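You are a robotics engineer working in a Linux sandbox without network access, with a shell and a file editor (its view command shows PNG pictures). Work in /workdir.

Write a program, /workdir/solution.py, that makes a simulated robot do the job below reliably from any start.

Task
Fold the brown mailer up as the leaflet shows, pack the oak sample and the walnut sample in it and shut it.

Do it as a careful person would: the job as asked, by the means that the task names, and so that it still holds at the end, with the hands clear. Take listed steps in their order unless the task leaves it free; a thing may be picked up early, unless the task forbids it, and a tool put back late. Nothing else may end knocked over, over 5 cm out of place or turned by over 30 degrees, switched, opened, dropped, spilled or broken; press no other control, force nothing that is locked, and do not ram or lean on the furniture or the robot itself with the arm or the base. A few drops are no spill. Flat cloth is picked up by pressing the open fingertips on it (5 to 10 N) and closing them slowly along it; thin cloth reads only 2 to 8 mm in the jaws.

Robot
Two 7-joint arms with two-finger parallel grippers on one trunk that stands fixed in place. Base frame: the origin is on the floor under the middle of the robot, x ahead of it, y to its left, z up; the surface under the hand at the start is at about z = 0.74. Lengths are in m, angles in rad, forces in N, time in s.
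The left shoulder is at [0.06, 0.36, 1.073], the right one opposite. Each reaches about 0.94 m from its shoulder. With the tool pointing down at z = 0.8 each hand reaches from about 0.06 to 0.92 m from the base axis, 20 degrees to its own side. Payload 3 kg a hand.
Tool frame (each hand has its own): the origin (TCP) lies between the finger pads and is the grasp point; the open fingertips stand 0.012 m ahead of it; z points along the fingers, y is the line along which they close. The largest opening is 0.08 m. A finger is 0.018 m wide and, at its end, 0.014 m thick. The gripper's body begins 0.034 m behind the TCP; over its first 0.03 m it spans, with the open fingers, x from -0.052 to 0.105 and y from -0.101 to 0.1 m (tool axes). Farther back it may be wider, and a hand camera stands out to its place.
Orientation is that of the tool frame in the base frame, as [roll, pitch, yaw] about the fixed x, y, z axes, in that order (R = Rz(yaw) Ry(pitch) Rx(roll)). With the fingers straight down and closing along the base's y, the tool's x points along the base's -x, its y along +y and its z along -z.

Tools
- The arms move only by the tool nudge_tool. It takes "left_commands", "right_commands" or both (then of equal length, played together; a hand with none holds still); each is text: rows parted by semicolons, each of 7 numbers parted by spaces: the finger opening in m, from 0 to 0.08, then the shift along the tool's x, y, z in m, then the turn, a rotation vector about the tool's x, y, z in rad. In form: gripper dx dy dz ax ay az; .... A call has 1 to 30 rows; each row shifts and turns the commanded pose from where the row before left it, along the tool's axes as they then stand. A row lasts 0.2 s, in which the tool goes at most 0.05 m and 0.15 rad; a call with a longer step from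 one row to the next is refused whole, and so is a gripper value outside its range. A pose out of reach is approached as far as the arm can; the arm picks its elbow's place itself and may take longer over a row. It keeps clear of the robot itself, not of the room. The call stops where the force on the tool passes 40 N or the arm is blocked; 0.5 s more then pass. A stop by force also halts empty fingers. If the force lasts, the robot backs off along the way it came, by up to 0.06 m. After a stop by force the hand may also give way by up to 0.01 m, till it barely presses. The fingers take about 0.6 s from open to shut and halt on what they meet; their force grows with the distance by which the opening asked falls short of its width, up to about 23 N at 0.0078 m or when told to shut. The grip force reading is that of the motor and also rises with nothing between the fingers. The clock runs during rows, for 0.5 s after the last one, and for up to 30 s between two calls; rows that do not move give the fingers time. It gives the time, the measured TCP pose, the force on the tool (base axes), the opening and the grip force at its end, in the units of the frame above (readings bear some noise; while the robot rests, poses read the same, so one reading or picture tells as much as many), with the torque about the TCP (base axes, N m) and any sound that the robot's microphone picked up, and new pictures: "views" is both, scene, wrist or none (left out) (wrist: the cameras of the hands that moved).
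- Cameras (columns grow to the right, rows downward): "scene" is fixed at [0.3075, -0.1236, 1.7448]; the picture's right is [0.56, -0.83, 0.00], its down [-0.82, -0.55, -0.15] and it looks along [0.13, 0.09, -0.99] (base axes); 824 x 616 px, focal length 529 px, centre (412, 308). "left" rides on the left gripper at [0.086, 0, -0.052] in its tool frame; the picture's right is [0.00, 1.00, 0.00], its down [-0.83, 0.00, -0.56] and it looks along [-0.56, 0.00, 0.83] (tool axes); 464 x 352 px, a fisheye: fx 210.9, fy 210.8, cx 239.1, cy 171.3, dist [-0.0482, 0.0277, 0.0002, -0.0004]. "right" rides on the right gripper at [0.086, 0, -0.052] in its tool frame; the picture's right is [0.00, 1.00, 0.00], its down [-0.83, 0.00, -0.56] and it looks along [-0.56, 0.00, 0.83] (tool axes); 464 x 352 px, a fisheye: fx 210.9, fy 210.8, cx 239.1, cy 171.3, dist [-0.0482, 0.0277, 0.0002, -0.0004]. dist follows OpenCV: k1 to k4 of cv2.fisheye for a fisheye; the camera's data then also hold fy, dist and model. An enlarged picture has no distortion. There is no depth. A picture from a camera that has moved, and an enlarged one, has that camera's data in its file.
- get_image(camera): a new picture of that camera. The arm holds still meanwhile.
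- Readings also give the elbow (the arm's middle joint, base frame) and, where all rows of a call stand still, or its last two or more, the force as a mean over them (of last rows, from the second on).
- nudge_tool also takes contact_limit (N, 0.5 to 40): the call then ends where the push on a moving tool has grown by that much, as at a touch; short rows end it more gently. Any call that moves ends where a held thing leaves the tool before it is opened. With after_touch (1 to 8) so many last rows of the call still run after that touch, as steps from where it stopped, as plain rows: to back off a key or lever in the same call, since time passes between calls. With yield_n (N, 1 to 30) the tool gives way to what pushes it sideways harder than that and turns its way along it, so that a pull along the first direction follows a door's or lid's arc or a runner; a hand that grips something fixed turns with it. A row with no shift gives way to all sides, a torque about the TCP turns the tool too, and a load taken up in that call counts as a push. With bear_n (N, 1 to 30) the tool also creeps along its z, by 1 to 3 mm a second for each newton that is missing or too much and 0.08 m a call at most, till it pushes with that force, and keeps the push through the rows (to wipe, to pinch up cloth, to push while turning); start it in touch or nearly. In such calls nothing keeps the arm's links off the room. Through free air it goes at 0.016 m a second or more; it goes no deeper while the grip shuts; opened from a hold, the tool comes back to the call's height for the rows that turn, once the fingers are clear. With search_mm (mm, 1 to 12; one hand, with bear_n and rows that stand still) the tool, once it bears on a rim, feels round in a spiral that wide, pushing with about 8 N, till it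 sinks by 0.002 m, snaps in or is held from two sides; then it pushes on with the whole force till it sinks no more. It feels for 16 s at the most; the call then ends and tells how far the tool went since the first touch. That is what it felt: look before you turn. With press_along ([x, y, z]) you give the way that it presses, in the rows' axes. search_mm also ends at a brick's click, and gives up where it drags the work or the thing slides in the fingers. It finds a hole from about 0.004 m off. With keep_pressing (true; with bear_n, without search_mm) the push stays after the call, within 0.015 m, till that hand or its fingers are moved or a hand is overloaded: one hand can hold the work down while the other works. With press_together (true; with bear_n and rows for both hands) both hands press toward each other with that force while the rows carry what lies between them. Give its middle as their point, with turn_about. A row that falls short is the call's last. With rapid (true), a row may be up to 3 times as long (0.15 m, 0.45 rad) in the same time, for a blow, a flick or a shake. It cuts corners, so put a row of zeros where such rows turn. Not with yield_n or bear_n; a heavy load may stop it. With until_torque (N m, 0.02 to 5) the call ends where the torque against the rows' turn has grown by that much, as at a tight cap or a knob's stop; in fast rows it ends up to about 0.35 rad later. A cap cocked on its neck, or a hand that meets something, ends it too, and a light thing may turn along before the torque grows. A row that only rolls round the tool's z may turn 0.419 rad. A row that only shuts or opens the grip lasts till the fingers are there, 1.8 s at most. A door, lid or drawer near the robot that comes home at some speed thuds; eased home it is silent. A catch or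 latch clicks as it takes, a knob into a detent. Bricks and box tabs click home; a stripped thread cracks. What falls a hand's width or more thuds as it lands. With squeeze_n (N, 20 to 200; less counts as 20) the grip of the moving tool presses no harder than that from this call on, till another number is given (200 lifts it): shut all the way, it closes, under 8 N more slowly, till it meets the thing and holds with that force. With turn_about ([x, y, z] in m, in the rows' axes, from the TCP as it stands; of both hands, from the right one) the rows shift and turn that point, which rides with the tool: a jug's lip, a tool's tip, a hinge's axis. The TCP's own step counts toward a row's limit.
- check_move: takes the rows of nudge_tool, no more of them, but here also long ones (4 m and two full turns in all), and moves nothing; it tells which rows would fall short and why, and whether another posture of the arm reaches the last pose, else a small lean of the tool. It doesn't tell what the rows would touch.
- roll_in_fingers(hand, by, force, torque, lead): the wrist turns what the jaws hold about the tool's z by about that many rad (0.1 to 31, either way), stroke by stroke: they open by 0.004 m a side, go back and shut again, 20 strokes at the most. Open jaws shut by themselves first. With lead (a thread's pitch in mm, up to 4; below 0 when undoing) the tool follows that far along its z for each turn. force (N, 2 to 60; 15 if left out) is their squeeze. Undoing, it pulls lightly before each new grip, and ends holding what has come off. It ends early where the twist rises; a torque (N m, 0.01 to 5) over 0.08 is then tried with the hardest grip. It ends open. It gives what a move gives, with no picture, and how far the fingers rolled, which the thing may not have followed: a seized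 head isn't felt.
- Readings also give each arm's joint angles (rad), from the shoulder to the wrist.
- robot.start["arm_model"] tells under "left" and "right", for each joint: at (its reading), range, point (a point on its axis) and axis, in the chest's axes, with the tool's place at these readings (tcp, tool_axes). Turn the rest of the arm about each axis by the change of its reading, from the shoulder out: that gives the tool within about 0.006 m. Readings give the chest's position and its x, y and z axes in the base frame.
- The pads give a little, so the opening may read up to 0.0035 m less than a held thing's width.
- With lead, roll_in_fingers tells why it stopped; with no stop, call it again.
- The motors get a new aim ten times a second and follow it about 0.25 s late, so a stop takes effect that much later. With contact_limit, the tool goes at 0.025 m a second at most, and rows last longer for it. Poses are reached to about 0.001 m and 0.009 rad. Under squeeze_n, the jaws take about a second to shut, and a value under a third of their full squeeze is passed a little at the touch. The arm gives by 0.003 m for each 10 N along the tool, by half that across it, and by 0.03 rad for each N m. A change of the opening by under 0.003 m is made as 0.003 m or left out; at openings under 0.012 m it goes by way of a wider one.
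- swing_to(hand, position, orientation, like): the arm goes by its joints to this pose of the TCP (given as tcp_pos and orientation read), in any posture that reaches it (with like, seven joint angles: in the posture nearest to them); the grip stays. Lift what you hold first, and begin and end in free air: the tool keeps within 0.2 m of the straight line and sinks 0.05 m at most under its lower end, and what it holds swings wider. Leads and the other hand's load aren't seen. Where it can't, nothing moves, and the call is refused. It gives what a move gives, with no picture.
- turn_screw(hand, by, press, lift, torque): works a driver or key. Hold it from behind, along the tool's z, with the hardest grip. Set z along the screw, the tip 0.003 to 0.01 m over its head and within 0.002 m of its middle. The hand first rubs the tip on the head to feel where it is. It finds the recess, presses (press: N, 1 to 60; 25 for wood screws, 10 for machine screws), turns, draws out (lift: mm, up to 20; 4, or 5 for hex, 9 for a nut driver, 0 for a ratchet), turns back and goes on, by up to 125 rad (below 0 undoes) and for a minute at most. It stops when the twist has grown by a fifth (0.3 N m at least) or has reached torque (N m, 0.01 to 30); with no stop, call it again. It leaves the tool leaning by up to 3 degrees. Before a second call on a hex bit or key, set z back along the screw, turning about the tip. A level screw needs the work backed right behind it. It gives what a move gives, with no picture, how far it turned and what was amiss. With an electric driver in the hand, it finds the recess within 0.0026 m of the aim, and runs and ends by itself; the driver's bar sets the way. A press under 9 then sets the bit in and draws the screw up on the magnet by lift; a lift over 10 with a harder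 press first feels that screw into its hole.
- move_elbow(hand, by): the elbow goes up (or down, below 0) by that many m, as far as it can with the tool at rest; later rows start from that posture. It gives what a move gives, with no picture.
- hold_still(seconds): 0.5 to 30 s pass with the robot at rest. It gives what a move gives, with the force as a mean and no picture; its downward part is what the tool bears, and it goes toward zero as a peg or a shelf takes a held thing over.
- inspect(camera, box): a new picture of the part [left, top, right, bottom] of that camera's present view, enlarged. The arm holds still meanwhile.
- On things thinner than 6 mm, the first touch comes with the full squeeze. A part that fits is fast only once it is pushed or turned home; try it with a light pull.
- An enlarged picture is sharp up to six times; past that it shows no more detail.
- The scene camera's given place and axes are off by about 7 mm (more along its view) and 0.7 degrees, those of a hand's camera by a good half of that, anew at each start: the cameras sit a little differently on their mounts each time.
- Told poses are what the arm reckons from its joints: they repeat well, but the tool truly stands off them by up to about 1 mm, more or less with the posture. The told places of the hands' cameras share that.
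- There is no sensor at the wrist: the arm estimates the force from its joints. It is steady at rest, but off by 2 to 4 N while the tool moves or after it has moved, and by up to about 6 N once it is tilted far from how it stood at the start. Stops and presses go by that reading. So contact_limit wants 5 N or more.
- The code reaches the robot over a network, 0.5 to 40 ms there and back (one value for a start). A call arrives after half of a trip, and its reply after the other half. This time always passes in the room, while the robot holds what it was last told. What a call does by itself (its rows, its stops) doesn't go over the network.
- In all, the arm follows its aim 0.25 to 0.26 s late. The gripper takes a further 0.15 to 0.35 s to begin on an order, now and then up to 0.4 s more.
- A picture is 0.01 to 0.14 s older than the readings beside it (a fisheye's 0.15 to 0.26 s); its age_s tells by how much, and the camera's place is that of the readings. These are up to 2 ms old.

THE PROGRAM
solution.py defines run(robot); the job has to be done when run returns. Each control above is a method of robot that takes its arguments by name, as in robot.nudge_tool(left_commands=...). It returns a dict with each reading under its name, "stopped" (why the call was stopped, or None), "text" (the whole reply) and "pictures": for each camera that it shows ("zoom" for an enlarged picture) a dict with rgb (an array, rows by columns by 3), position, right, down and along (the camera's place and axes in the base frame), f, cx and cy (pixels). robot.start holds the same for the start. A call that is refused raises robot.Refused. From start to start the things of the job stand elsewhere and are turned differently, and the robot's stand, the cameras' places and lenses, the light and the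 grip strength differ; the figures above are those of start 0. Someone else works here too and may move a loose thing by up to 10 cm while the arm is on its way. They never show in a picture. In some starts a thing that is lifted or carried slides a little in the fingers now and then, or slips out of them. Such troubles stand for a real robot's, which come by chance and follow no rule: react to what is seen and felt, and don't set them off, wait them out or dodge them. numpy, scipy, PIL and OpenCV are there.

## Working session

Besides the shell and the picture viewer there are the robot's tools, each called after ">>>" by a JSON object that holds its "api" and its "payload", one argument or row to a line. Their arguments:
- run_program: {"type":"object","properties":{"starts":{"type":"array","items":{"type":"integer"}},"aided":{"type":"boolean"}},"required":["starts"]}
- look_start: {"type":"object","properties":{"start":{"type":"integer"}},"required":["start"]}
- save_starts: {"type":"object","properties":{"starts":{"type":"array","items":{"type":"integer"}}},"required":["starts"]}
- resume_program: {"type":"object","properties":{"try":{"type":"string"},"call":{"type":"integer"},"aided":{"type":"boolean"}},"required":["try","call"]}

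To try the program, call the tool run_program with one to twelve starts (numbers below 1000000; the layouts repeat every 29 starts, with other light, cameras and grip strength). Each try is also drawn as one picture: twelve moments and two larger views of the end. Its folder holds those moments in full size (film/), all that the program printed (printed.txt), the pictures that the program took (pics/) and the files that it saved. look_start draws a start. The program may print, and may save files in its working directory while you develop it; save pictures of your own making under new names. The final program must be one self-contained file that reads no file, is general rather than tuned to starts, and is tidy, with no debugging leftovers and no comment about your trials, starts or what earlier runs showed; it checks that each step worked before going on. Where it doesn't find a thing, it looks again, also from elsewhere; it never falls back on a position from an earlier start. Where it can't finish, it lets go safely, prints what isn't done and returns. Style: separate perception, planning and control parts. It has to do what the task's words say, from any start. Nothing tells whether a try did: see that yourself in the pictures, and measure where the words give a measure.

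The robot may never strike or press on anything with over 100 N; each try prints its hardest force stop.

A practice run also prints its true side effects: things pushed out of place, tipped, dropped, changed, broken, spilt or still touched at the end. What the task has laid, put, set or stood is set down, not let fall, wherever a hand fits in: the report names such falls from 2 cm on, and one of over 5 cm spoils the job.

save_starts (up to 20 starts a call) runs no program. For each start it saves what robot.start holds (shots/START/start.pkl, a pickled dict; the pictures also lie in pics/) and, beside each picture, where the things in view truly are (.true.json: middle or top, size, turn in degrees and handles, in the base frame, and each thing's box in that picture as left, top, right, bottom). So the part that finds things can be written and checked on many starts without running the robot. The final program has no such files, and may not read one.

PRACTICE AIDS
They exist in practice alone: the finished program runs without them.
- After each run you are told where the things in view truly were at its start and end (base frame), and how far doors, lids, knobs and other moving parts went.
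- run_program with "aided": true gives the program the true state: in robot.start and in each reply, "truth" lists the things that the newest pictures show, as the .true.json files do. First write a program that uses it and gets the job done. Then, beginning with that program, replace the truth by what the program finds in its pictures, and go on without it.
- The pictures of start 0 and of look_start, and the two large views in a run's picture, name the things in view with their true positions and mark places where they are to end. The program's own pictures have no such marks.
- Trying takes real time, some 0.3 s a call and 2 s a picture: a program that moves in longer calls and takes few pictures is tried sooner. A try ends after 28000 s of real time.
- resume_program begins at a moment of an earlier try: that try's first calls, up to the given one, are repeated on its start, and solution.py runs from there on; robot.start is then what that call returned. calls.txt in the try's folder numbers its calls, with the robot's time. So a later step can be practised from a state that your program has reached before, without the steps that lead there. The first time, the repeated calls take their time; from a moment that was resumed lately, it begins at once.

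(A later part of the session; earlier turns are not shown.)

```bash
cd /workdir; for r in runs/097_*; do echo "== $r $(grep -c . $r/printed.txt)"; grep -nE "Could not|stop |While|out of reach|follow [0-9]+ False|read " $r/printed.txt | cut -c1-230; done; grep -n -B3 -A2 "front wall stands" runs/097_start{9,14}/printed.txt | cut -c1-170; grep -E "^find|mounts" runs/097_start{9,14,0,15}/printed.txt | cut -c1-170
```

```text
== runs/097_start0 28
== runs/097_start1 29
== runs/097_start10 29
9:Could not make room on the bench: the sample has moved
== runs/097_start11 45
10:   stop 113 stopped in row 2 (left hand): the force on the tool passed its limit at 40 N (the readings l [-164.8   85.     0.2] F[ 1.8 -0.7 -0.3] q[ 0.2  0.3 -0.   2.8 -0.  -0.  -0.2] r [163.  -81.    0.3] F[ 0.3  0.  -0.3] q[ 
28:Could not pack the second sample: stopped in row 7 (right hand): the held thing left the tool; the commanded pose is now the measured one
== runs/097_start13 30
9:Could not make room on the bench: the sample has moved
== runs/097_start14 29
11:Could not fold the front wall: the front wall stands at 10 degrees
== runs/097_start15 38
== runs/097_start5 34
13:Could not fold the left ears: the robot refused: it found no way there; nothing moved
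22:Could not pack the first sample: stopped in row 4 (right hand): the held thing left the tool; the commanded pose is now the measured one
27:Could not pack the second sample: stopped in row 15 (right hand): the held thing left the tool; the commanded pose is now the measured one
== runs/097_start6 28
== runs/097_start7 29
9:Could not make room on the bench: the sample has moved
== runs/097_start8 30
== runs/097_start9 30
10:Could not fold the front wall: the front wall stands at 13 degrees
23:Could not pack the second sample: stopped in row 14 (right hand): the held thing left the tool; the commanded pose is now the measured one
runs/097_start9/printed.txt-7-make room on the bench n45 t54 real64 True at [515.7  89.  224.5] err [-0.1  0.3  0.2] -0.0 | 
runs/097_start9/printed.txt-8-lay the blank in place n62 t83 real113 True at [410.5  96.9 270.2] err [-0.6  0.7  0.2] -0.1 | 
runs/097_start9/printed.txt-9-   follow 83 True sup 0.68 err [-0.2  0.4  0.2] -0.0
runs/097_start9/printed.txt:10:Could not fold the front wall: the front wall stands at 13 degrees
runs/097_start9/printed.txt-11-fold the front wall n109 t180 real307 True at [413.5  95.  271.9] err [-0.4 -0.3  0.2] 0.1 | fw=84 lfe=-4 rfe=-4
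runs/097_start9/printed.txt-12-raise the tuck flap's edge n126 t208 real359 True at [416.   94.9 272.3] err [-0.9  1.1  0.2] -0.1 | fw=84 lfe=-4 rfe=-4 tf=17
--
runs/097_start14/printed.txt-8-make room on the bench n45 t52 real72 True at [436.2  94.4 310.2] err [ 0.7 -0.1 -0.1] -0.0 | 
runs/097_start14/printed.txt-9-lay the blank in place n61 t80 real113 True at [358.4  99.1 273.7] err [ 0.7  0.6 -0.1] -0.0 | 
runs/097_start14/printed.txt-10-   follow 82 True sup 0.68 err [ 0.2  0.7 -0.1] 0.0
runs/097_start14/printed.txt:11:Could not fold the front wall: the front wall stands at 10 degrees
runs/097_start14/printed.txt-12-fold the front wall n108 t174 real303 True at [361.9  98.5 275.5] err [ 0.1 -0.  -0.1] 0.1 | fw=83
runs/097_start14/printed.txt-13-raise the tuck flap's edge n125 t203 real352 True at [364.7  99.1 275.6] err [-0.3  0.9 -0.1] -0.0 | fw=83 tf=17
runs/097_start9/printed.txt:find the blank n14 t19 real20 True at [517.2  90.5 224.8] err [-2.3  0.3  0.2] 0.3 | 
runs/097_start9/printed.txt:   mounts [ 3.  -2.8 -4.7 -5.4  0.7  8. ] [-5.   0.6  4.3 -1.1  3.7  1.5] z 740.4988011521757
runs/097_start14/printed.txt:find the blank n14 t18 real23 True at [435.   91.  310.2] err [ 2.4 -3.2 -0.1] -0.0 | 
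runs/097_start14/printed.txt:   mounts [ -1.    1.6   2.9 -10.7  -3.9  -0.9] [-9.3  3.6 10.5 -9.3 -2.9 -1.8] z 740.2004152842926
runs/097_start0/printed.txt:find the blank n14 t19 real22 True at [401.5  49.6 266.5] err [-0.   4.1 -0.3] -0.0 | 
runs/097_start0/printed.txt:   mounts [-1.1 -0.7  0.1 -4.1 11.8 -5.2] [ 0.8 -0.1 -1.1  4.  10.5 -1.5] z 740.0006335178582
runs/097_start15/printed.txt:find the blank n14 t17 real23 True at [388.  165.7 278.8] err [-0.9  0.1  0.8] 0.3 | 
runs/097_start15/printed.txt:   mounts [-2.1 -2.1 -1.4 -2.6 -2.1  5.7] [ 1.6  0.2 -1.1 -1.6 -0.6 -3.1] z 741.0982507006266
```

```bash
cd /workdir && ls && wc -l src/*.py && cat dev/build.py && ls runs | tail -20
```

```text
dev
pics
runs
shots
solution.py
src
start0
  267 src/p0_geometry.py
  254 src/p1_perception.py
   18 src/p2_hinges.py
   82 src/p2b_scene.py
  251 src/p3_paths.py
  267 src/p4_places.py
  238 src/p5_control.py
  545 src/p6_job.py
 1922 total
import sys; sys.path.insert(0,'/workdir/dev'); import load
# build.py final | build.py "python statements that set OPT"
a=sys.argv[1] if len(sys.argv)>1 else ''
s=load.source()
if a!='final': s+=open('/workdir/dev/harness.py').read().replace('#OPTIONS',a)
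compile(s,'solution.py','exec'); open('/workdir/solution.py','w').write(s); print(len(s.splitlines()),'lines')
095_start16
095_start2
095_start23
095_start25
095_start28
095_start3
095_start4
096_start3
097_start0
097_start1
097_start10
097_start11
097_start13
097_start14
097_start15
097_start5
097_start6
097_start7
097_start8
097_start9
```

```bash
cd /workdir && cat src/p0*.py src/p1*.py
```

```text
"""Fold a one-piece mailer, pack two wood samples in it and shut it.

Lengths are in mm and angles in degrees, except in what is said to the robot.
The mailer's frame has its origin on the bench under the middle of the base panel;
u points to the right, v toward the lid and z up.
"""
from functools import partial
from typing import NamedTuple

import cv2
import numpy as np
from scipy.spatial.transform import Rotation

HANDS = ("left", "right")
X, Y, Z = np.eye(3)
TIP = 12                                    # the fingertips stand so far ahead of the TCP
FINGER_X, FINGER_Y = 9, 14                  # half a fingertip's width, and its thickness
SHOULDERS = np.array([(60, 360), (60, -360)])
EASY_REACH, FAR_REACH = 760, 785            # of an upright hand, from its shoulder


class Trouble(Exception):
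    """A step did not work."""


# ======================================================================================
# Geometry
# ======================================================================================

def vec(*values):
    return np.array(values, float)


def unit(v):
    return v / np.maximum(np.linalg.norm(v, axis=-1, keepdims=True), 1e-9)


def dot(a, b):
    return (a * b).sum(-1)


def sin(angle):
    return np.sin(np.radians(angle))


def cos(angle):
    return np.cos(np.radians(angle))


def wrap(angle, period=360):
    return (angle + period / 2) % period - period / 2


def heading(azimuth):
    return vec(cos(azimuth), sin(azimuth), 0)


def rotation(axis, angle):
    x, y, z = axis
    cross = np.array([[0, -z, y], [z, 0, -x], [-y, x, 0]])
    return np.eye(3) + sin(angle) * cross + (1 - cos(angle)) * cross @ cross


def turn_between(a, b):
    """The rotation vector (rad, in a's axes) that takes the axes a to the axes b."""
    return Rotation.from_matrix(a.T @ b).as_rotvec()


def span(first, last, step):
    """Even steps of at most the given size, both ends included."""
    return np.linspace(first, last, int(np.ceil(abs(last - first) / step)) + 1)


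def lattice(*axes):
    return np.stack(np.meshgrid(*axes, indexing="ij"), -1).astype(float)


class Way(NamedTuple):
    """A hand's pose: the point between the fingertips, the tool's axes and the jaws' gap."""
    tip: np.ndarray
    axes: np.ndarray
    gap: float

    def shifted(self, u=0, v=0, z=0):
        return self._replace(tip=self.tip + (u, v, z))

    def up(self, z):
        return self.shifted(z=z)

    def back(self, distance):
        return self._replace(tip=self.tip - distance * self.axes[:, 2])

    def grip(self, gap):
        return self._replace(gap=gap)

    def on_side(self, side):
        """The pose itself for side 1, its mirror image about u = 0 for side -1."""
        mirror = vec(side, 1, 1)
        return Way(self.tip * mirror, mirror[:, None] * self.axes * (1, side, 1), self.gap)


def hand_pose(reading, hand):
    axes = Rotation.from_euler("xyz", reading[hand + "_orientation"]).as_matrix()
    tip = np.array(reading[hand + "_tcp_pos"]) * 1000 + TIP * axes[:, 2]
    return Way(tip, axes, float(np.clip(reading[hand + "_gripper_width"] * 1000, 0, 80)))


class Frame(NamedTuple):
    """An upright frame, given in the robot's base frame."""
    origin: np.ndarray
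    yaw: float

    @property
    def axes(self):
        return rotation(Z, self.yaw)

    def point(self, local):
        return self.origin + np.asarray(local, float) @ self.axes.T

    def local(self, point):
        return (point - self.origin) @ self.axes

    def out(self, way):
        return Way(self.point(way.tip), self.axes @ way.axes, way.gap)

    def into(self, way):
        return Way(self.local(way.tip), self.axes.T @ way.axes, way.gap)

    def distance(self, other):
        return np.linalg.norm(self.origin[:2] - other.origin[:2])


# ======================================================================================
# Models of the mailer and the samples
# ======================================================================================

class Panel(NamedTuple):
    """A convex slab as it lies in the flat, with the crease that joins it to its parent."""
    outline: list
    parent: str = None
    pivot: tuple = None
    axis: np.ndarray = None


class Shape:
    """Slabs of one thickness, with points along their rims and on their faces."""

    def __init__(self, panels, thickness, spacing):
        self.panels, self.names, self.thickness = panels, list(panels), thickness
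        sides = max(len(panel.outline) for panel in panels.values())
        planes, rim, face = [], [], []
        for index, panel in enumerate(panels.values()):
            corners = np.array([(u, v, thickness / 2) for u, v in panel.outline], float)
            edges = np.roll(corners, -1, 0) - corners
            normals = unit(np.cross(edges, Z))
            normals *= np.sign(dot(normals, corners - corners.mean(0)))[:, None]
            bounds = np.c_[normals, dot(normals, corners)]
            planes.append([*np.resize(bounds, (sides, 4)), (0, 0, 1, thickness), (0, 0, -1, 0)])
            for corner, edge, normal in zip(corners, edges, normals):
                count = max(1, round(np.linalg.norm(edge) / spacing))
                rim += [(index, *corner + edge * (i + .5) / count, *normal) for i in range(count)]
            low, high = corners.min(0) + 4, corners.max(0) - 4
            grid = lattice(*(span(low[i], high[i], 2 * spacing) for i in (0, 1)), [thickness / 2])
            face += [(index, *p) for p in grid.reshape(-1, 3) if (normals @ p - bounds[:, 3]).max() < -2]
        rim, face = np.array(rim), np.array(face)
        self.planes = np.array(planes)
        self.rim_panel, self.rim, self.rim_normal = rim[:, 0].astype(int), rim[:, 1:4], rim[:, 4:]
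        self.face_panel, self.face = face[:, 0].astype(int), face[:, 1:]

    def carried_by(self, hinge):
        """Which panels turn with this hinge."""
        carried = {}
        for name, panel in self.panels.items():
            carried[name] = name == hinge or carried.get(panel.parent, False)
        return np.array(list(carried.values()))


class Thing:
    """A shape at a place, with its creases at given angles (0 where none is given)."""

    def __init__(self, shape, frame, angles=()):
        self.shape, self.frame, self.angles = shape, frame, dict(angles)
        axes, origins = {None: frame.axes}, {None: frame.origin}
        for name, panel in shape.panels.items():
            axes[name], origins[name] = axes[panel.parent], origins[panel.parent]
            if self.angles.get(name):
                turn, pivot = rotation(panel.axis, self.angles[name]), vec(*panel.pivot, shape.thickness / 2)
                origins[name] = origins[name] + axes[name] @ (pivot - turn @ pivot)
                axes[name] = axes[name] @ turn
        self.axes = np.array([axes[name] for name in shape.names])
        self.origins = np.array([origins[name] for name in shape.names])

    def at(self, frame):
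        return Thing(self.shape, frame, self.angles)

    def folded(self, angles):
        return Thing(self.shape, self.frame, {**self.angles, **angles})

    def angle(self, hinge):
        return self.angles.get(hinge, 0)

    def turned(self, panels, vectors):
        return np.einsum("nij,nj->ni", self.axes[panels], vectors)

    def placed(self, panels, points):
        return self.turned(panels, points) + self.origins[panels]

    def rim(self):
        return self.placed(self.shape.rim_panel, self.shape.rim)

    def face(self):
        return self.placed(self.shape.face_panel, self.shape.face)

    def hinge(self, name):
        """A point on the crease and its direction."""
        index, panel = self.shape.names.index(name), self.shape.panels[name]
        pivot = vec(*panel.pivot, self.shape.thickness / 2)
        return self.axes[index] @ pivot + self.origins[index], self.axes[index] @ panel.axis

    def first_hit(self, eye, points):
        """Where each line of sight first meets the thing: 1 at its point, infinity if nowhere."""
        normals = np.einsum("kij,kmj->kmi", self.axes, self.shape.planes[..., :3])
        height = self.shape.planes[..., 3] + dot(normals, (self.origins - eye)[:, None])
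        rate = np.einsum("kmi,ni->nkm", normals, points - eye, optimize=True) + 1e-9
        crossing = height / rate
        enter = np.where(rate < 0, crossing, 0).max(-1)
        leave = np.where(rate > 0, crossing, np.inf).min(-1)
        return np.where(enter < leave, enter, np.inf).min(-1)


def rectangle(us, vs):
    return [(us[0], vs[0]), (us[1], vs[0]), (us[1], vs[1]), (us[0], vs[1])]


def mailer_panels():
    def flipped(outline, u, v=1):
        return [(a * u, b * v) for a, b in outline]

    ear = [(89.8, 114.5), (116.3, 112.7), (141.6, 98.3), (141.6, 63), (138, 58.7), (89.8, 58.5)]
    wing = [(82, 119), (89.7, 120.7), (96, 123), (106.8, 130.6), (116, 140), (133, 165.4), (133, 201.3), (82, 220)]
    tuck = [(77, 227.1), (77, 257), (75.6, 267), (71, 274), (63.5, 279), (55, 281)]
    inner = [(161.1, 53.2), (161.1, -53.2), (218.8, -50.3), (218.8, 50.3)]
    tab = [(218.8, 17.5), (222, 20.5), (222, 38), (218.8, 41)]
    panels = {
        "base": Panel(rectangle((-93.3, 93.3), (-56.5, 56.5))),
        "front wall": Panel(rectangle((-89.7, 89.7), (-116.8, -56.5)), "base", (0, -56.5), -X),
        "back wall": Panel(rectangle((-89.7, 89.7), (56.5, 117.5)), "base", (0, 56.5), X),
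        "lid": Panel(rectangle((-82.4, 82.4), (117.5, 227.1)), "back wall", (0, 117.5), X),
        "tuck flap": Panel(tuck + flipped(tuck, -1)[::-1], "lid", (0, 227.1), X),
    }
    for side, word in ((-1, "left"), (1, "right")):
        for name, outline, parent, crease in (
                ("front ear", flipped(ear, 1, -1), "front wall", 89.8),
                ("back ear", ear, "back wall", 89.8),
                ("wing", wing, "lid", 82),
                ("outer wall", rectangle((93.3, 154.3), (-57.6, 57.6)), "base", 93.3),
                ("wall top", rectangle((154.3, 161.1), (-53.5, 53.5)), f"{word} outer wall", 154.3),
                ("inner wall", inner, f"{word} wall top", 161.1),
                ("back tab", tab, f"{word} inner wall", 218.8),
                ("front tab", flipped(tab, 1, -1), f"{word} inner wall", 218.8)):
            panels[f"{word} {name}"] = Panel(flipped(outline, side), parent, (crease * side, 0), -Y * side)
    return panels


CARD = 3
MAILER = Shape(mailer_panels(), CARD, 8)
SAMPLE = Shape({"block": Panel(rectangle((-47.5, 47.5), (-25, 25)))}, 17, 4)


# ======================================================================================
# Perception
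# ======================================================================================

BENCH_HEIGHT = 740                                 # until the fingertips have felt it
CELL = 5
MAP_X, MAP_Y = np.arange(100, 1100, CELL), np.arange(-620, 720, CELL)
WARM_EDGE = .19                                    # half way from the bench's tint to the card's
CAMERA_PLACE = vec(86, 0, -52 - TIP)               # in the tool's axes, from the fingertips
PAD_THICKNESS, PAD_END = 8.2, -3.1                 # of a finger's dark pad, as the camera sees it


def chroma(rgb):
    return np.log(rgb[..., ::2] / rgb[..., 1:2])


class Camera:
    """What is learnt about one hand camera: how it sees the bench, and how it sits on its mount.

    The shift and the tilt (a rotation vector, about the fingertips) are in the tool's axes.
    """

    def __init__(self):
        self.shift, self.tilt, self.tint = np.zeros(3), np.zeros(3), None

    def learn_tint(self, tints):
        """The bench's tint is the commonest greenish one."""
        counts, reds, blues = np.histogram2d(*tints.reshape(-1, 2).T, bins=60, range=((-.45, .15), (-.55, .05)))
        reds, blues = reds[:-1] + .005, blues[:-1] + .005
        greenish = reds[:, None] + blues < -.14
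        i, j = np.unravel_index(cv2.GaussianBlur(counts * greenish, (0, 0), 2.5).argmax(), counts.shape)
        self.tint = vec(reds[i], blues[j])


class View:
    """One picture of a hand camera."""

    def __init__(self, picture, camera, hand):
        self.picture, self.camera, self.hand = picture, camera, hand
        self.image = cv2.GaussianBlur(np.asarray(picture["rgb"], np.float32), (0, 0), .6) + 4
        if camera.tint is None:
            camera.learn_tint(chroma(self.image))

    @property
    def tilt(self):
        return Rotation.from_rotvec(self.hand.axes @ self.camera.tilt).as_matrix()

    @property
    def eye(self):
        return self.hand.tip + self.tilt @ self.hand.axes @ (CAMERA_PLACE + self.camera.shift)

    def behind_gripper(self, points):
        eye, sight = (self.eye - self.hand.tip) @ self.hand.axes, (points - self.eye) @ self.hand.axes
        crossing = eye + sight * (eye[0] - FINGER_X) / np.maximum(-sight[..., :1], 1e-3)
        across, back, half = abs(crossing[..., 1]), -crossing[..., 2], self.hand.gap / 2
        finger = (back > -3) & (across > .8 * half - 3) & (across < half + FINGER_Y + 3 + np.clip(back - 13, 0, 14))
        return finger | (back > 40)

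    def pixels(self, points):
        """The fisheye's columns and rows of these points; far outside for points out of its field."""
        p = self.picture
        rays = (points - self.eye) @ self.tilt @ np.c_[p["right"], p["down"], p["along"]]
        radius = np.hypot(rays[..., 0], rays[..., 1]) + 1e-9
        angle = np.arctan2(radius, rays[..., 2])
        bent = angle * np.polyval([*p["dist"][::-1], 1], angle ** 2)
        pixels = rays[..., :2] * (bent / radius)[..., None] * (p["f"], p["fy"]) + (p["cx"], p["cy"])
        return np.where((angle < 1.04)[..., None], pixels, -100)

    def rgb(self, points):
        """The colour at each point; not a number outside the picture."""
        pixels = self.pixels(points).astype(np.float32)
        flat = pixels.reshape(len(pixels), -1, 2) if pixels.size else np.zeros((1, 1, 2), np.float32)
        found = cv2.remap(self.image, flat, None, cv2.INTER_LINEAR, borderValue=(np.nan,) * 3)
        return np.resize(found, (*pixels.shape[:-1], 3))

    def colours(self, points):
        """Warmth and paleness against the bench, and brightness."""
        rgb = self.rgb(points)
        return np.stack([*np.moveaxis(chroma(rgb) - self.camera.tint, -1, 0), np.log(rgb[..., 1])])

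    def classes(self, points):
        """Where the bench is seen, and where card or wood."""
        warm, pale, _ = np.where(self.behind_gripper(points), np.nan, self.colours(points))
        return (warm > -.2) & (warm < .13) & (abs(pale) < .11), (warm > .24) & (pale < .1)


def learn_shift(views):
    """Find how one camera is shifted on its mount, from where it sees the edges of its own open jaws' pads."""
    camera, half = views[0].camera, views[0].hand.gap / 2
    spots = np.array([(FINGER_X, side * (half + y), z) for side in (-1, 1) for y, z in ((PAD_THICKNESS, -10), (4, PAD_END))])
    outward = unit(np.cross([-Z, -Y, Z, -Y], spots - CAMERA_PLACE))
    outward *= np.sign(dot(outward, np.array([-Y, Z, Y, Z])))[:, None]
    offsets = np.arange(-8, 8.01, .1)
    lines = spots[:, None] + offsets[:, None] * outward[:, None]
    for _ in range(4):
        light = np.sqrt([view.rgb(view.hand.tip + lines @ view.hand.axes.T)[..., 1] for view in views])
        rise = light[..., 10:] - light[..., :-10]
        misses = np.median(offsets[5:-5][np.nan_to_num(rise).argmax(-1)], 0)
        camera.shift = camera.shift - np.linalg.lstsq(outward, misses, rcond=None)[0]
    if np.linalg.norm(camera.shift) > 15:
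        camera.shift = np.zeros(3)
        raise Trouble("a camera does not see its jaws")


def map_points(z):
    return lattice(MAP_X, MAP_Y, [z])[:, :, 0]


def map_cells(points):
    cells = np.rint((points[..., :2] - (MAP_X[0], MAP_Y[0])) / CELL).astype(int)
    return cells[..., 0].clip(0, len(MAP_X) - 1), cells[..., 1].clip(0, len(MAP_Y) - 1)


def carve(views, z):
    """A map at the height z: -1 where some view sees the bench, else 1 where one sees card or wood."""
    bench, brown = np.any([view.classes(map_points(z)) for view in views], 0)
    return np.where(bench, -1, brown).astype(np.float32)


def bare_bench(views, z):
    """A map of where the bench shows, to the camera that looks most steeply down on each cell."""
    points = map_points(z)
    steepness = [unit(view.eye - points)[..., 2] * np.isfinite(view.rgb(points)[..., 0]) * ~view.behind_gripper(points)
                 for view in views]
    return np.choose(np.argmax(steepness, 0), [view.classes(points)[0] for view in views])


def footprint(thing, margin=0):
    """The map cells under a thing."""
    mask = np.zeros((len(MAP_X), len(MAP_Y)), np.uint8)
    rim = np.stack(map_cells(thing.rim())[::-1], -1).astype(np.int32)
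    for index in range(len(thing.shape.names)):
        cv2.fillConvexPoly(mask, cv2.convexHull(rim[thing.shape.rim_panel == index]), 1)
    return cv2.distanceTransform(1 - mask, cv2.DIST_L2, 5) * CELL <= margin


def search(thing, views, taken=(), yaws=range(0, 360, 5)):
    """Try the thing all over the bench, away from the taken things. Gives the best place and its score."""
    z = thing.frame.origin[2]
    middle = Frame(vec(MAP_X.mean(), MAP_Y.mean(), z), 0)
    model = thing.at(middle)
    body = middle.local(model.face())
    ring = middle.local(map_points(z)[footprint(model, 25) & ~footprint(model, 10)])
    body, ring = body[::1 + len(body) // 200], ring[::1 + len(ring) // 200]
    levels = np.rint(body[:, 2] / 15) * 15
    maps = {level: carve(views, z + level) for level in {0, *levels}}
    free = ~np.any([footprint(other, 15) for other in taken] + [np.zeros_like(maps[0], bool)], 0)
    reach = int(np.linalg.norm(ring, axis=1).max() / CELL) + 2
    maps = {level: np.pad(found * free, reach) for level, found in maps.items()}
    probes = [(p, level, 1 / len(body)) for p, level in zip(body, levels)] + [(p, 0, -1 / len(ring)) for p in ring]
    best = (-np.inf,)
    for yaw in yaws:
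        score, axes = np.zeros(free.shape, np.float32), rotation(Z, yaw)
        for point, level, weight in probes:
            i, j = np.rint((axes @ point)[:2] / CELL).astype(int) + reach
            score += weight * maps[level][i:i + free.shape[0], j:j + free.shape[1]]
        i, j = np.unravel_index(score.argmax(), score.shape)
        best = max(best, (score[i, j] / 2, MAP_X[i], MAP_Y[j], yaw))
    return thing.at(Frame(vec(best[1], best[2], z), best[3])), best[0]


def contour(thing, view, chosen=slice(None)):
    """The panels' rims as the camera sees them: panel, point, and a step outward of a pixel or more."""
    shape = thing.shape
    panels = shape.rim_panel[chosen]
    points, outward = thing.placed(panels, shape.rim[chosen]), thing.turned(panels, shape.rim_normal[chosen])
    sight, normal = points - view.eye, thing.axes[panels, :, 2]
    face = -normal * np.sign(dot(sight, outward) * dot(sight, normal))[:, None]
    step = unit(np.cross(np.cross(normal, outward), sight))
    size = np.hypot(np.linalg.norm(sight, axis=1) / view.picture["f"], .7)
    step *= (np.sign(dot(step, outward + face)) * size)[:, None]
    return panels, points + face * shape.thickness / 2, step


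def silhouette(thing, view):
    """The part of the contour that has nothing of the thing behind it or in front."""
    panels, points, step = contour(thing, view)
    for distance in (3, .6):
        clear = np.isinf(thing.first_hit(view.eye, points + distance * step))
        panels, points, step = panels[clear], points[clear], step[clear]
    return panels, points, step


def find_edges(view, points, step, reach):
    """How many steps outward card or wood ends and the bench begins; not a number where it does not."""
    offsets = np.arange(-reach - 3, reach + 3.1, .5)
    line = points[:, None] + offsets[:, None] * step[:, None]
    bench, brown = view.classes(line)
    warm = view.colours(line)[0] > WARM_EDGE
    places = np.where(warm[:, 5:-6] & ~warm[:, 6:-5] & brown[:, :-11] & bench[:, 11:], offsets[5:-6], np.inf)
    each = np.arange(len(points))
    nearest = places[each, abs(places).argmin(1)]
    found = np.isfinite(nearest)

    offsets = np.where(found, nearest, 0)[:, None] + np.arange(-2, 3.6, .25)
    rgb = view.rgb(points[:, None] + offsets[..., None] * step[:, None])
    unlike_bench = np.linalg.norm(rgb - rgb[:, -1:], axis=-1)
    level = unlike_bench - unlike_bench.max(1, keepdims=True) / 2
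    last = -2 - (level[:, -2::-1] > 0).argmax(1)
    share = level[each, last] / np.maximum(level[each, last] - level[each, last + 1], 1e-6)
    return np.where(found, offsets[each, last] + .25 * share, np.nan)


def fit(thing, views, hinges=(), calibrate=False):
    """Bring the thing's silhouette onto the edges in the views, by its place and the given hinges.

    With calibrate, the cameras' tilts are fitted too.
    """
    cameras = list({id(view.camera): view.camera for view in views}.values()) if calibrate else []
    spread = np.r_[15, 15, .01, 8, [5] * len(hinges), [.005] * 3 * len(cameras)]
    change = np.r_[np.zeros(4 + len(hinges)), *(camera.tilt for camera in cameras)]
    start = thing
    for reach in (10, 6, 3, 2):
        rows, misses = [], []
        for view in views:
            panels, points, step = silhouette(thing, view)
            miss = find_edges(view, points, step, reach)
            gain = step / dot(step, step)[:, None]
            columns = [gain, np.radians(np.cross(points - thing.frame.origin, gain)[:, 2])]
            for hinge in hinges:
                pivot, axis = thing.hinge(hinge)
                columns.append(np.radians(np.cross(points - pivot, gain) @ axis) * thing.shape.carried_by(hinge)[panels])
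            for camera in cameras:
                columns.append(np.cross(gain, points - view.hand.tip) @ view.hand.axes * (camera is view.camera))
            rows.append(np.column_stack(columns)[np.isfinite(miss)])
            misses.append(miss[np.isfinite(miss)])
        rows, misses, delta = np.vstack(rows), np.concatenate(misses), np.zeros(len(change))
        for scale in (.5, .35, .25, .25):
            weights = 1 / (1 + ((misses - rows @ delta) / (scale * reach)) ** 2)
            normal = rows.T * weights @ rows + np.diag(spread ** -2.)
            delta = np.linalg.solve(normal, rows.T @ (weights * misses) - change / spread ** 2)
        change = change + delta
        frame = Frame(start.frame.origin + change[:3], start.frame.yaw + change[3])
        thing = start.at(frame).folded({h: start.angle(h) + a for h, a in zip(hinges, change[4:])})
        for camera, tilt in zip(cameras, change[4 + len(hinges):].reshape(-1, 3)):
            camera.tilt = tilt
    return thing


def support(thing, views):
    """The share of the silhouette that lies on an edge between brown and bench, where that can be told."""
    hits = tests = 0
    for view in views:
        _, points, step = silhouette(thing, view)
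        inside, outside = points - 4 * step, points + 4 * step
        (bare, brown), (bench, brown_too) = view.classes(inside), view.classes(outside)
        warm, pale, light = view.colours(inside) - view.colours(outside)
        alike = (np.hypot(warm, pale) < .12) & (abs(light) < .6)
        found = np.isfinite(find_edges(view, points, step, 2))
        hits += found.sum()
        tests += (found | bare | (brown & (bench | (brown_too & alike)))).sum()
    return hits / (tests + 6)
```

```bash
cd /workdir && cat src/p2*.py src/p3*.py
```

```text
def evidence(thing, view, panels):
    """How well these panels agree with the view: their rims should show as edges, their faces not as bench."""
    shape = thing.shape
    _, points, step = contour(thing, view, panels[shape.rim_panel])
    seen = (thing.first_hit(view.eye, points + step) > .97) & ~view.behind_gripper(points)
    warm, _, light = view.colours(points[seen, None] + np.arange(-3, 2.1)[:, None] * step[seen, None])
    contrast = np.hypot(2 * (warm[:, 2:] - warm[:, :-2]), light[:, 2:] - light[:, :-2]) @ np.array([.1, .3, .4, .2])
    on_bench = view.classes(thing.face()[panels[shape.face_panel]])[0]
    return np.nansum(np.minimum(contrast / .2, 1) - .45) - 1.5 * on_bench.sum()


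def read_hinge(thing, views, hinge, angles):
    """The thing with this hinge at the one of the angles that agrees best with the views."""
    panels = thing.shape.carried_by(hinge)
    return max((thing.folded({hinge: angle}) for angle in angles),
               key=lambda guess: sum(evidence(guess, view, panels) for view in views))


def follow(thing, views, calibrate=False):
    """The thing as it is seen near its known place and shape; None if it is not there."""
    walls = () if thing.angle("right inner wall") > 60 else ("front wall", "back wall")
    loose = [hinge for hinge in (*walls, "lid", "tuck flap") if thing.angle(hinge)]
    guesses = [thing]
    if thing.angle("back wall") > 30:
        hinge = "back wall" if walls else "lid"
        guesses.append(read_hinge(thing, views, hinge, thing.angle(hinge) + span(-12, 12, 2)))
    found = max((fit(guess, views, loose, calibrate) for guess in guesses), key=lambda fitted: support(fitted, views))
    return found if support(found, views) > .58 else None


def find(thing, views, taken=(), **options):
    """The thing as it is seen anywhere but on the taken things; None if it is nowhere."""
    taken = list(taken)
    for _ in range(4):
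        guess, score = search(thing, views, taken, **options)
        found = follow(guess, views) if score > .35 else None
        if found or score <= .35:
            return found
        taken.append(guess)
    return None


class Scene:
    """What is known of the mailer and of the samples that still lie on the bench."""

    def __init__(self, robot):
        self.robot = robot
        self.cameras = {hand: Camera() for hand in HANDS}
        self.mailer = Thing(MAILER, Frame(BENCH_HEIGHT * Z, 0))
        self.samples = []

    @property
    def height(self):
        return self.mailer.frame.origin[2]

    def set_height(self, z):
        frame = self.mailer.frame
        self.mailer = self.mailer.at(Frame(vec(*frame.origin[:2], z), frame.yaw))

    def look(self, hands=HANDS):
        reading = self.robot.hold_still(seconds=.5)
        return [View(self.robot.get_image(camera=hand)["pictures"][hand], self.cameras[hand], hand_pose(reading, hand))
                for hand in hands]

    def follow_mailer(self, views, calibrate=False):
        found = follow(self.mailer, views, calibrate)
        self.mailer = found or self.mailer
        return bool(found)

    def find_mailer(self, views, doubtful):
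        """Find the mailer near its known place or anywhere else, and read the doubtful hinges."""
        known = self.mailer
        self.read(views, *doubtful)
        found = follow(self.mailer, views) or find(self.mailer, views) or (doubtful and find(known, views))
        self.mailer = found or known
        if found:
            self.read(views, *doubtful)
        return bool(found)

    def find_samples(self, views, count):
        self.samples, model = [], Thing(SAMPLE, Frame(self.height * Z, 0))
        for _ in range(count):
            found = find(model, views, [self.mailer, *self.samples], yaws=range(0, 180, 10))
            if not found:
                return False
            self.samples.append(found)
        return True

    def expect(self, angles):
        self.mailer = self.mailer.folded(angles)

    def read(self, views, *hinges):
        for hinge in hinges:
            self.mailer = read_hinge(self.mailer, views, hinge, np.arange(0, 110, 2))

    def lacking(self, folds):
        """The hinges that stand under their least angles."""
        return [hinge for hinge, (_, least) in folds.items() if self.mailer.angle(hinge) < least]


# ======================================================================================
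# Planning: the hands' poses for each fold, in the mailer's frame, for a worker on the right
# ======================================================================================

MID = CARD / 2
LID_HINGE = vec(0, 57.5, 62.5)
LID, TUCK = 109.6, 53.9                     # their lengths


def ramp(x, xs, ys):
    return float(np.interp(x, xs, ys))


def leaning(angle, toward, camera):
    """The axes of a hand that leans toward one azimuth, with its camera on the side of another."""
    upright = np.c_[heading(camera), heading(camera - 90), -Z]
    return rotation(heading(toward + 90), angle) @ upright


def by_corner(point, axes, x=0, y=0, gap=0):
    """The pose that puts the spot (x, y) of the fingertips' end on the point."""
    return Way(point - axes[:, 0] * x - axes[:, 1] * y, axes, gap)


def by_back(point, axes, direction, gap=0):
    """The end of the finger's back that looks along the direction is on the point."""
    return by_corner(point, axes, 0, (FINGER_Y + gap / 2) * np.sign(axes[:, 1] @ direction), gap)


def by_lead(point, axes, direction, gap=0):
    """The fingertip corner that stands out farthest along the direction is on the point."""
    x, y, _ = np.sign(direction @ axes)
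    return by_corner(point, axes, FINGER_X * x, (FINGER_Y + gap / 2) * y, gap)


def standing(u, v, axes, gap):
    """The fingertips stand on the flat card."""
    return Way(vec(u, v, by_lead(CARD * Z, axes, -Z, gap).tip[2]), axes, gap)


def chain(hinge, outward, lengths, angles):
    """The end of a row of panels, the last one's direction and the normal of its inner face."""
    slopes = np.cumsum(angles)
    end = hinge + sum(length * (outward * cos(slope) + Z * sin(slope)) for length, slope in zip(lengths, slopes))
    return end, outward * cos(slopes[-1]) + Z * sin(slopes[-1]), Z * cos(slopes[-1]) - outward * sin(slopes[-1])


def past_edge(axes, along, turned):
    """The way in which a fingertip overlaps an edge: along the finger at first, then down the panel's face."""
    share = ramp(turned, (0, 15), (0, 1))
    return (1 - share) * axes[:, 2] - share * along


def lip(hinge, outward, length, angle, preload, lean):
    """A finger's back presses on a free edge and lifts it by friction."""
    end, along, normal = chain(hinge, outward, [length], [angle])
    axes = leaning(lean, -90 * outward[1], 0)
    return by_back(end + MID * normal - preload * along + CARD * axes[:, 2], axes, -outward)


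def side_hold(u, v=0, gap=70):
    """The open fingers pin a flat panel on the left."""
    return standing(-u, v, leaning(20, 180, 180), gap)


def wall_grip(u, z, angle, lean, gap):
    """The jaws stand round the front wall."""
    along = vec(0, -cos(angle), sin(angle))
    return Way(vec(u, -56.5, MID) + (z - MID) * along, rotation(X, 90 - angle) @ leaning(lean, 0, 0), gap)


def nook_pose(corner, camera, clearance):
    """The shut fingertips stand just over the bench, in an inner corner of the flat blank's outline."""
    outward = vec(*np.sign(corner), 0)
    return by_lead(vec(*corner, .7) + clearance * outward, leaning(0, 0, camera), -outward)


def lookout(x, y):
    """A pose in the base frame from which the hand's camera sees the bench."""
    return Way(vec(x, y, 1080), leaning(20, 0, 180), 80)


LOOKOUTS = [(lookout(450, 300), lookout(450, -130)), (lookout(400, 420), lookout(400, -330)),
            (lookout(600, 220), lookout(600, -200))]
CALIBRATION_POSES = [Way(vec(190, -40, 300), leaning(0, 0, -90), 80), Way(vec(190, 0, 190), leaning(15, 180, -30), 80),
                     Way(vec(150, 50, 100), leaning(0, 0, 30), 80)]
BASE_HOLD = standing(-25, 15, leaning(42, 90, -90), 0)
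FRONT_HINGE = vec(42, -56.5, MID)


def front_lip(angle, preload):
    return lip(FRONT_HINGE, -Y, 60.3, angle, preload, 10)


def front_push(angle, preload=5, overlap=0):
    """The finger gets under the front wall's edge and pushes it over."""
    axes = leaning(ramp(angle, (50, 100, 130, 145), (0, 33, 33, 26)), -90, 0)
    end, along, normal = chain(FRONT_HINGE, -Y, [60.3], [angle])
    on_edge = end - preload * along + overlap * axes[:, 2]
    on_face = FRONT_HINGE + ramp(angle, (75, 130), (50, 48)) * along
    share = ramp(angle, (62, 75), (0, 1))
    return by_back((1 - share) * on_edge + share * on_face - MID * normal, axes, Y)


def tuck_lip(angle, preload):
    return lip(vec(25, 227.1, MID), Y, TUCK, angle, preload, 14)


def back_chain(u, angles, length=61 + LID + TUCK):
    """A point on the back wall, lid and tuck flap, so far along them."""
    lengths = np.clip(length - vec(0, 61, 61 + LID), 0, (61, LID, TUCK))
    return chain(vec(u, 56.5, MID), Y, lengths, angles)


def back_hook(angle, preload, overlap=11, gap=36):
    """The outer finger's pad lifts the tuck flap's edge, and the lid and back wall with it."""
    axes = leaning(10, 90, 0)
    end, _, normal = back_chain(0, (angle, ramp(angle, (0, 12, 25), (0, 13, 20)), ramp(angle, (0, 5, 15), (17, 26, 29))))
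    return by_corner(end - MID * normal - preload * Y + overlap * axes[:, 2], axes, 0, -gap / 2, gap)


def back_pinch(angle, gap=0):
    """The jaws hold the tuck flap while the back wall stands at this angle."""
    lid, slope = ramp(angle, (24, 70), (20, 14)), ramp(angle, (24, 60, 110), (80, 90, 104))
    end, along, _ = back_chain(0, (angle, lid, slope - angle - lid))
    return Way(end - 15 * along, leaning(90 - slope, 90, 0), gap)


def back_push(angle, preload=0):
    """The fingertips push from behind, ever nearer to the back wall's crease."""
    angles = angle, ramp(angle, (50, 110, 140, 160), (10, 14, 8, 0)), ramp(angle, (50, 110, 140), (3, 10, 0))
    lean = ramp(angle, (70, 140, 165), (28, 25, 12))
    if angle <= 90:
        end, along, normal = back_chain(15, angles)
        end = end - preload * Y + 20 * past_edge(leaning(lean, 90, -90), along, sum(angles) + lean - 85)
    else:
        end, _, normal = back_chain(15, angles, ramp(angle, (90, 130, 160), (204.5, 94.5, 56.5)))
    axes = rotation(Y, 12) @ leaning(lean, 90, -90)
    return by_corner(end - MID * normal, axes, FINGER_X, ramp(angle, (100, 130), (0, -FINGER_Y * np.sign(axes[2, 1]))))


def back_ear(angle):
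    """One open finger turns the back ear in, while the hand turns with it."""
    gap, turn = 72, min(angle, 90)
    axes = rotation(Z, -turn) @ leaning(ramp(angle, (15, 60, 100, 146), (28, 16, 16, 21)), 0, 0)
    crease = vec(89.8, ramp(angle, (0, 90, 110, 146), (62, 58.5, 59, 62.5)), ramp(angle, (90, 146), (31, 36)))
    touch = crease + ramp(angle, (90, 150), (32, 42)) * heading(-angle) + MID * heading(90 - angle)
    return Way(touch + FINGER_X * heading(-turn) - gap / 2 * heading(90 - turn), axes, gap)


def front_ear(angle):
    axes = rotation(X, ramp(angle, (0, 90, 140), (8, 0, -6))) @ leaning(17, 0, -90)
    radius, x = (ramp(angle, (0, 90), (42, 40)), -1) if angle <= 90 else (ramp(angle, (90, 146), (22, 32)), 1)
    touch = vec(89.8, -58.3, 29) + radius * heading(angle) + MID * heading(angle - 90)
    return by_corner(touch, axes, FINGER_X * x, FINGER_Y)


def lid_nudge(v):
    """The fingers stand behind the upright tuck flap."""
    return Way(vec(40, v, 205), leaning(0, 0, -90), 0)


def side_push(outer, roll, preload, overlap, lean, gap=0, v=-2):
    """A finger's back bears on the side wall's end; roll is the sum of the two creases over the outer wall."""
    end, along, normal = chain(vec(93.3, v, MID), X, (61, 6.8, 57.7), (outer, .6 * roll, .4 * roll))
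    axes = leaning(lean, 180, -90)
    touch = end + ramp(outer + roll, (20, 60), (MID, -MID)) * normal - preload * along
    return by_back(touch + overlap * past_edge(axes, along, outer + roll - lean - 75), axes, -X, gap)


def side_lip(roll, preload):
    return side_push(roll / 10, roll, preload, ramp(roll, (30, 50), (CARD, 6)), 12)


def side_lift(outer):
    return side_push(outer, ramp(outer, (0, 15, 70, 91), (22, 31, 34, 40)), 0, ramp(outer, (45, 70, 91), (12, 22, 19)),
                     ramp(outer, (0, 15, 35, 65, 85), (-15, -28, -28, -10, 0)),
                     ramp(outer, (40, 86), (0, 60)), ramp(outer, (30, 80), (-2, -9)))


def side_roll(roll):
    return side_push(91, roll, 0, ramp(roll, (40, 90), (18, 6)), 0, 60, -9)


def straddle(u, z, gap):
    """One finger is outside the side wall, the other within the box."""
    return Way(vec(u, -9, z), leaning(0, 0, -90), gap)


def lid_axes(angle):
    """The direction of the lid or tuck flap, by its angle from the upright, and its outer normal."""
    return vec(0, -sin(angle), cos(angle)), vec(0, cos(angle), sin(angle))


def wing_push(angle, clearance=0):
    """The front finger folds the wing while the rear one stays behind the lid."""
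    along, normal = lid_axes(7)
    radius = ramp(angle, (110, 150), (41, 37))
    out = radius * cos(angle) + MID * sin(angle) + FINGER_X * sin(20)
    pad = radius * sin(angle) - MID * cos(angle) - ramp(angle, (72, 98), (FINGER_Y, 0)) - clearance
    gap = max(pad + 2.5, 0)
    return Way(LID_HINGE + 58 * along + (82 + out) * X + (gap / 2 - pad) * normal, rotation(X, 7) @ leaning(70, 0, 180), gap)


BACK_STOP = by_lead(vec(-68, 58, 48), leaning(44, 150, 140), -Y, 80)


def on_tuck(lid, tuck, distance):
    """A point of the tuck flap's outer face, so far from its crease."""
    along, normal = lid_axes(lid + tuck)
    return LID_HINGE - 15 * X + LID * lid_axes(lid)[0] + distance * along + MID * normal


def tuck_press(lid, tuck):
    """The shut fingertips bear on the tuck flap's free edge, later on its face."""
    tip = on_tuck(lid, tuck, TUCK) if lid + tuck < 90 else on_tuck(lid, tuck, TUCK - FINGER_Y) - FINGER_Y * Y
    return Way(tip, leaning(0, 0, 0), 0)


def tuck_fork(lid, tuck, lean, gap):
    """The front fingertip rests on the tuck flap, the rear one stands behind the lid."""
    edge = FINGER_Y if lid + tuck - lean < 90 else 0
    return by_corner(on_tuck(lid, tuck, 30 + edge), leaning(lean, -90, 0), 0, gap / 2 + edge, gap)


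def lid_press(lid, gap=66):
    """The rear fingertip rests on the lid."""
    return by_corner(on_tuck(lid, 0, -30), leaning(32, -90, 0), 0, -gap / 2, gap)


GRIP_OFFSET, GRIP_HEIGHT = 24, 6            # a sample is held so far from its middle and its underside
CARRY_HEIGHT = 46


def stretch(points):
    """How far the right arm has to reach out."""
    return np.linalg.norm(points[..., :2] - SHOULDERS[1], axis=-1)


def sample_grip(place, like=None, offset=GRIP_OFFSET):
    """The jaws stand round a sample, toward its nearer end or the same as before. All is in the base frame."""
    usual = np.degrees(np.arctan2(like.axes[1, 0], like.axes[0, 0])) if like else 210
    azimuth = wrap(place.yaw - usual, 180) + usual
    lean = ramp(stretch(place.origin), (FAR_REACH, FAR_REACH + 35), (4, 18))
    return Way(place.origin + offset * heading(azimuth) + GRIP_HEIGHT * Z, leaning(lean, azimuth, azimuth), 68)


def sample_carry(u, v, z, gap=0):
    return Way(vec(u, v, z), leaning(4, -90, -90), gap)
```

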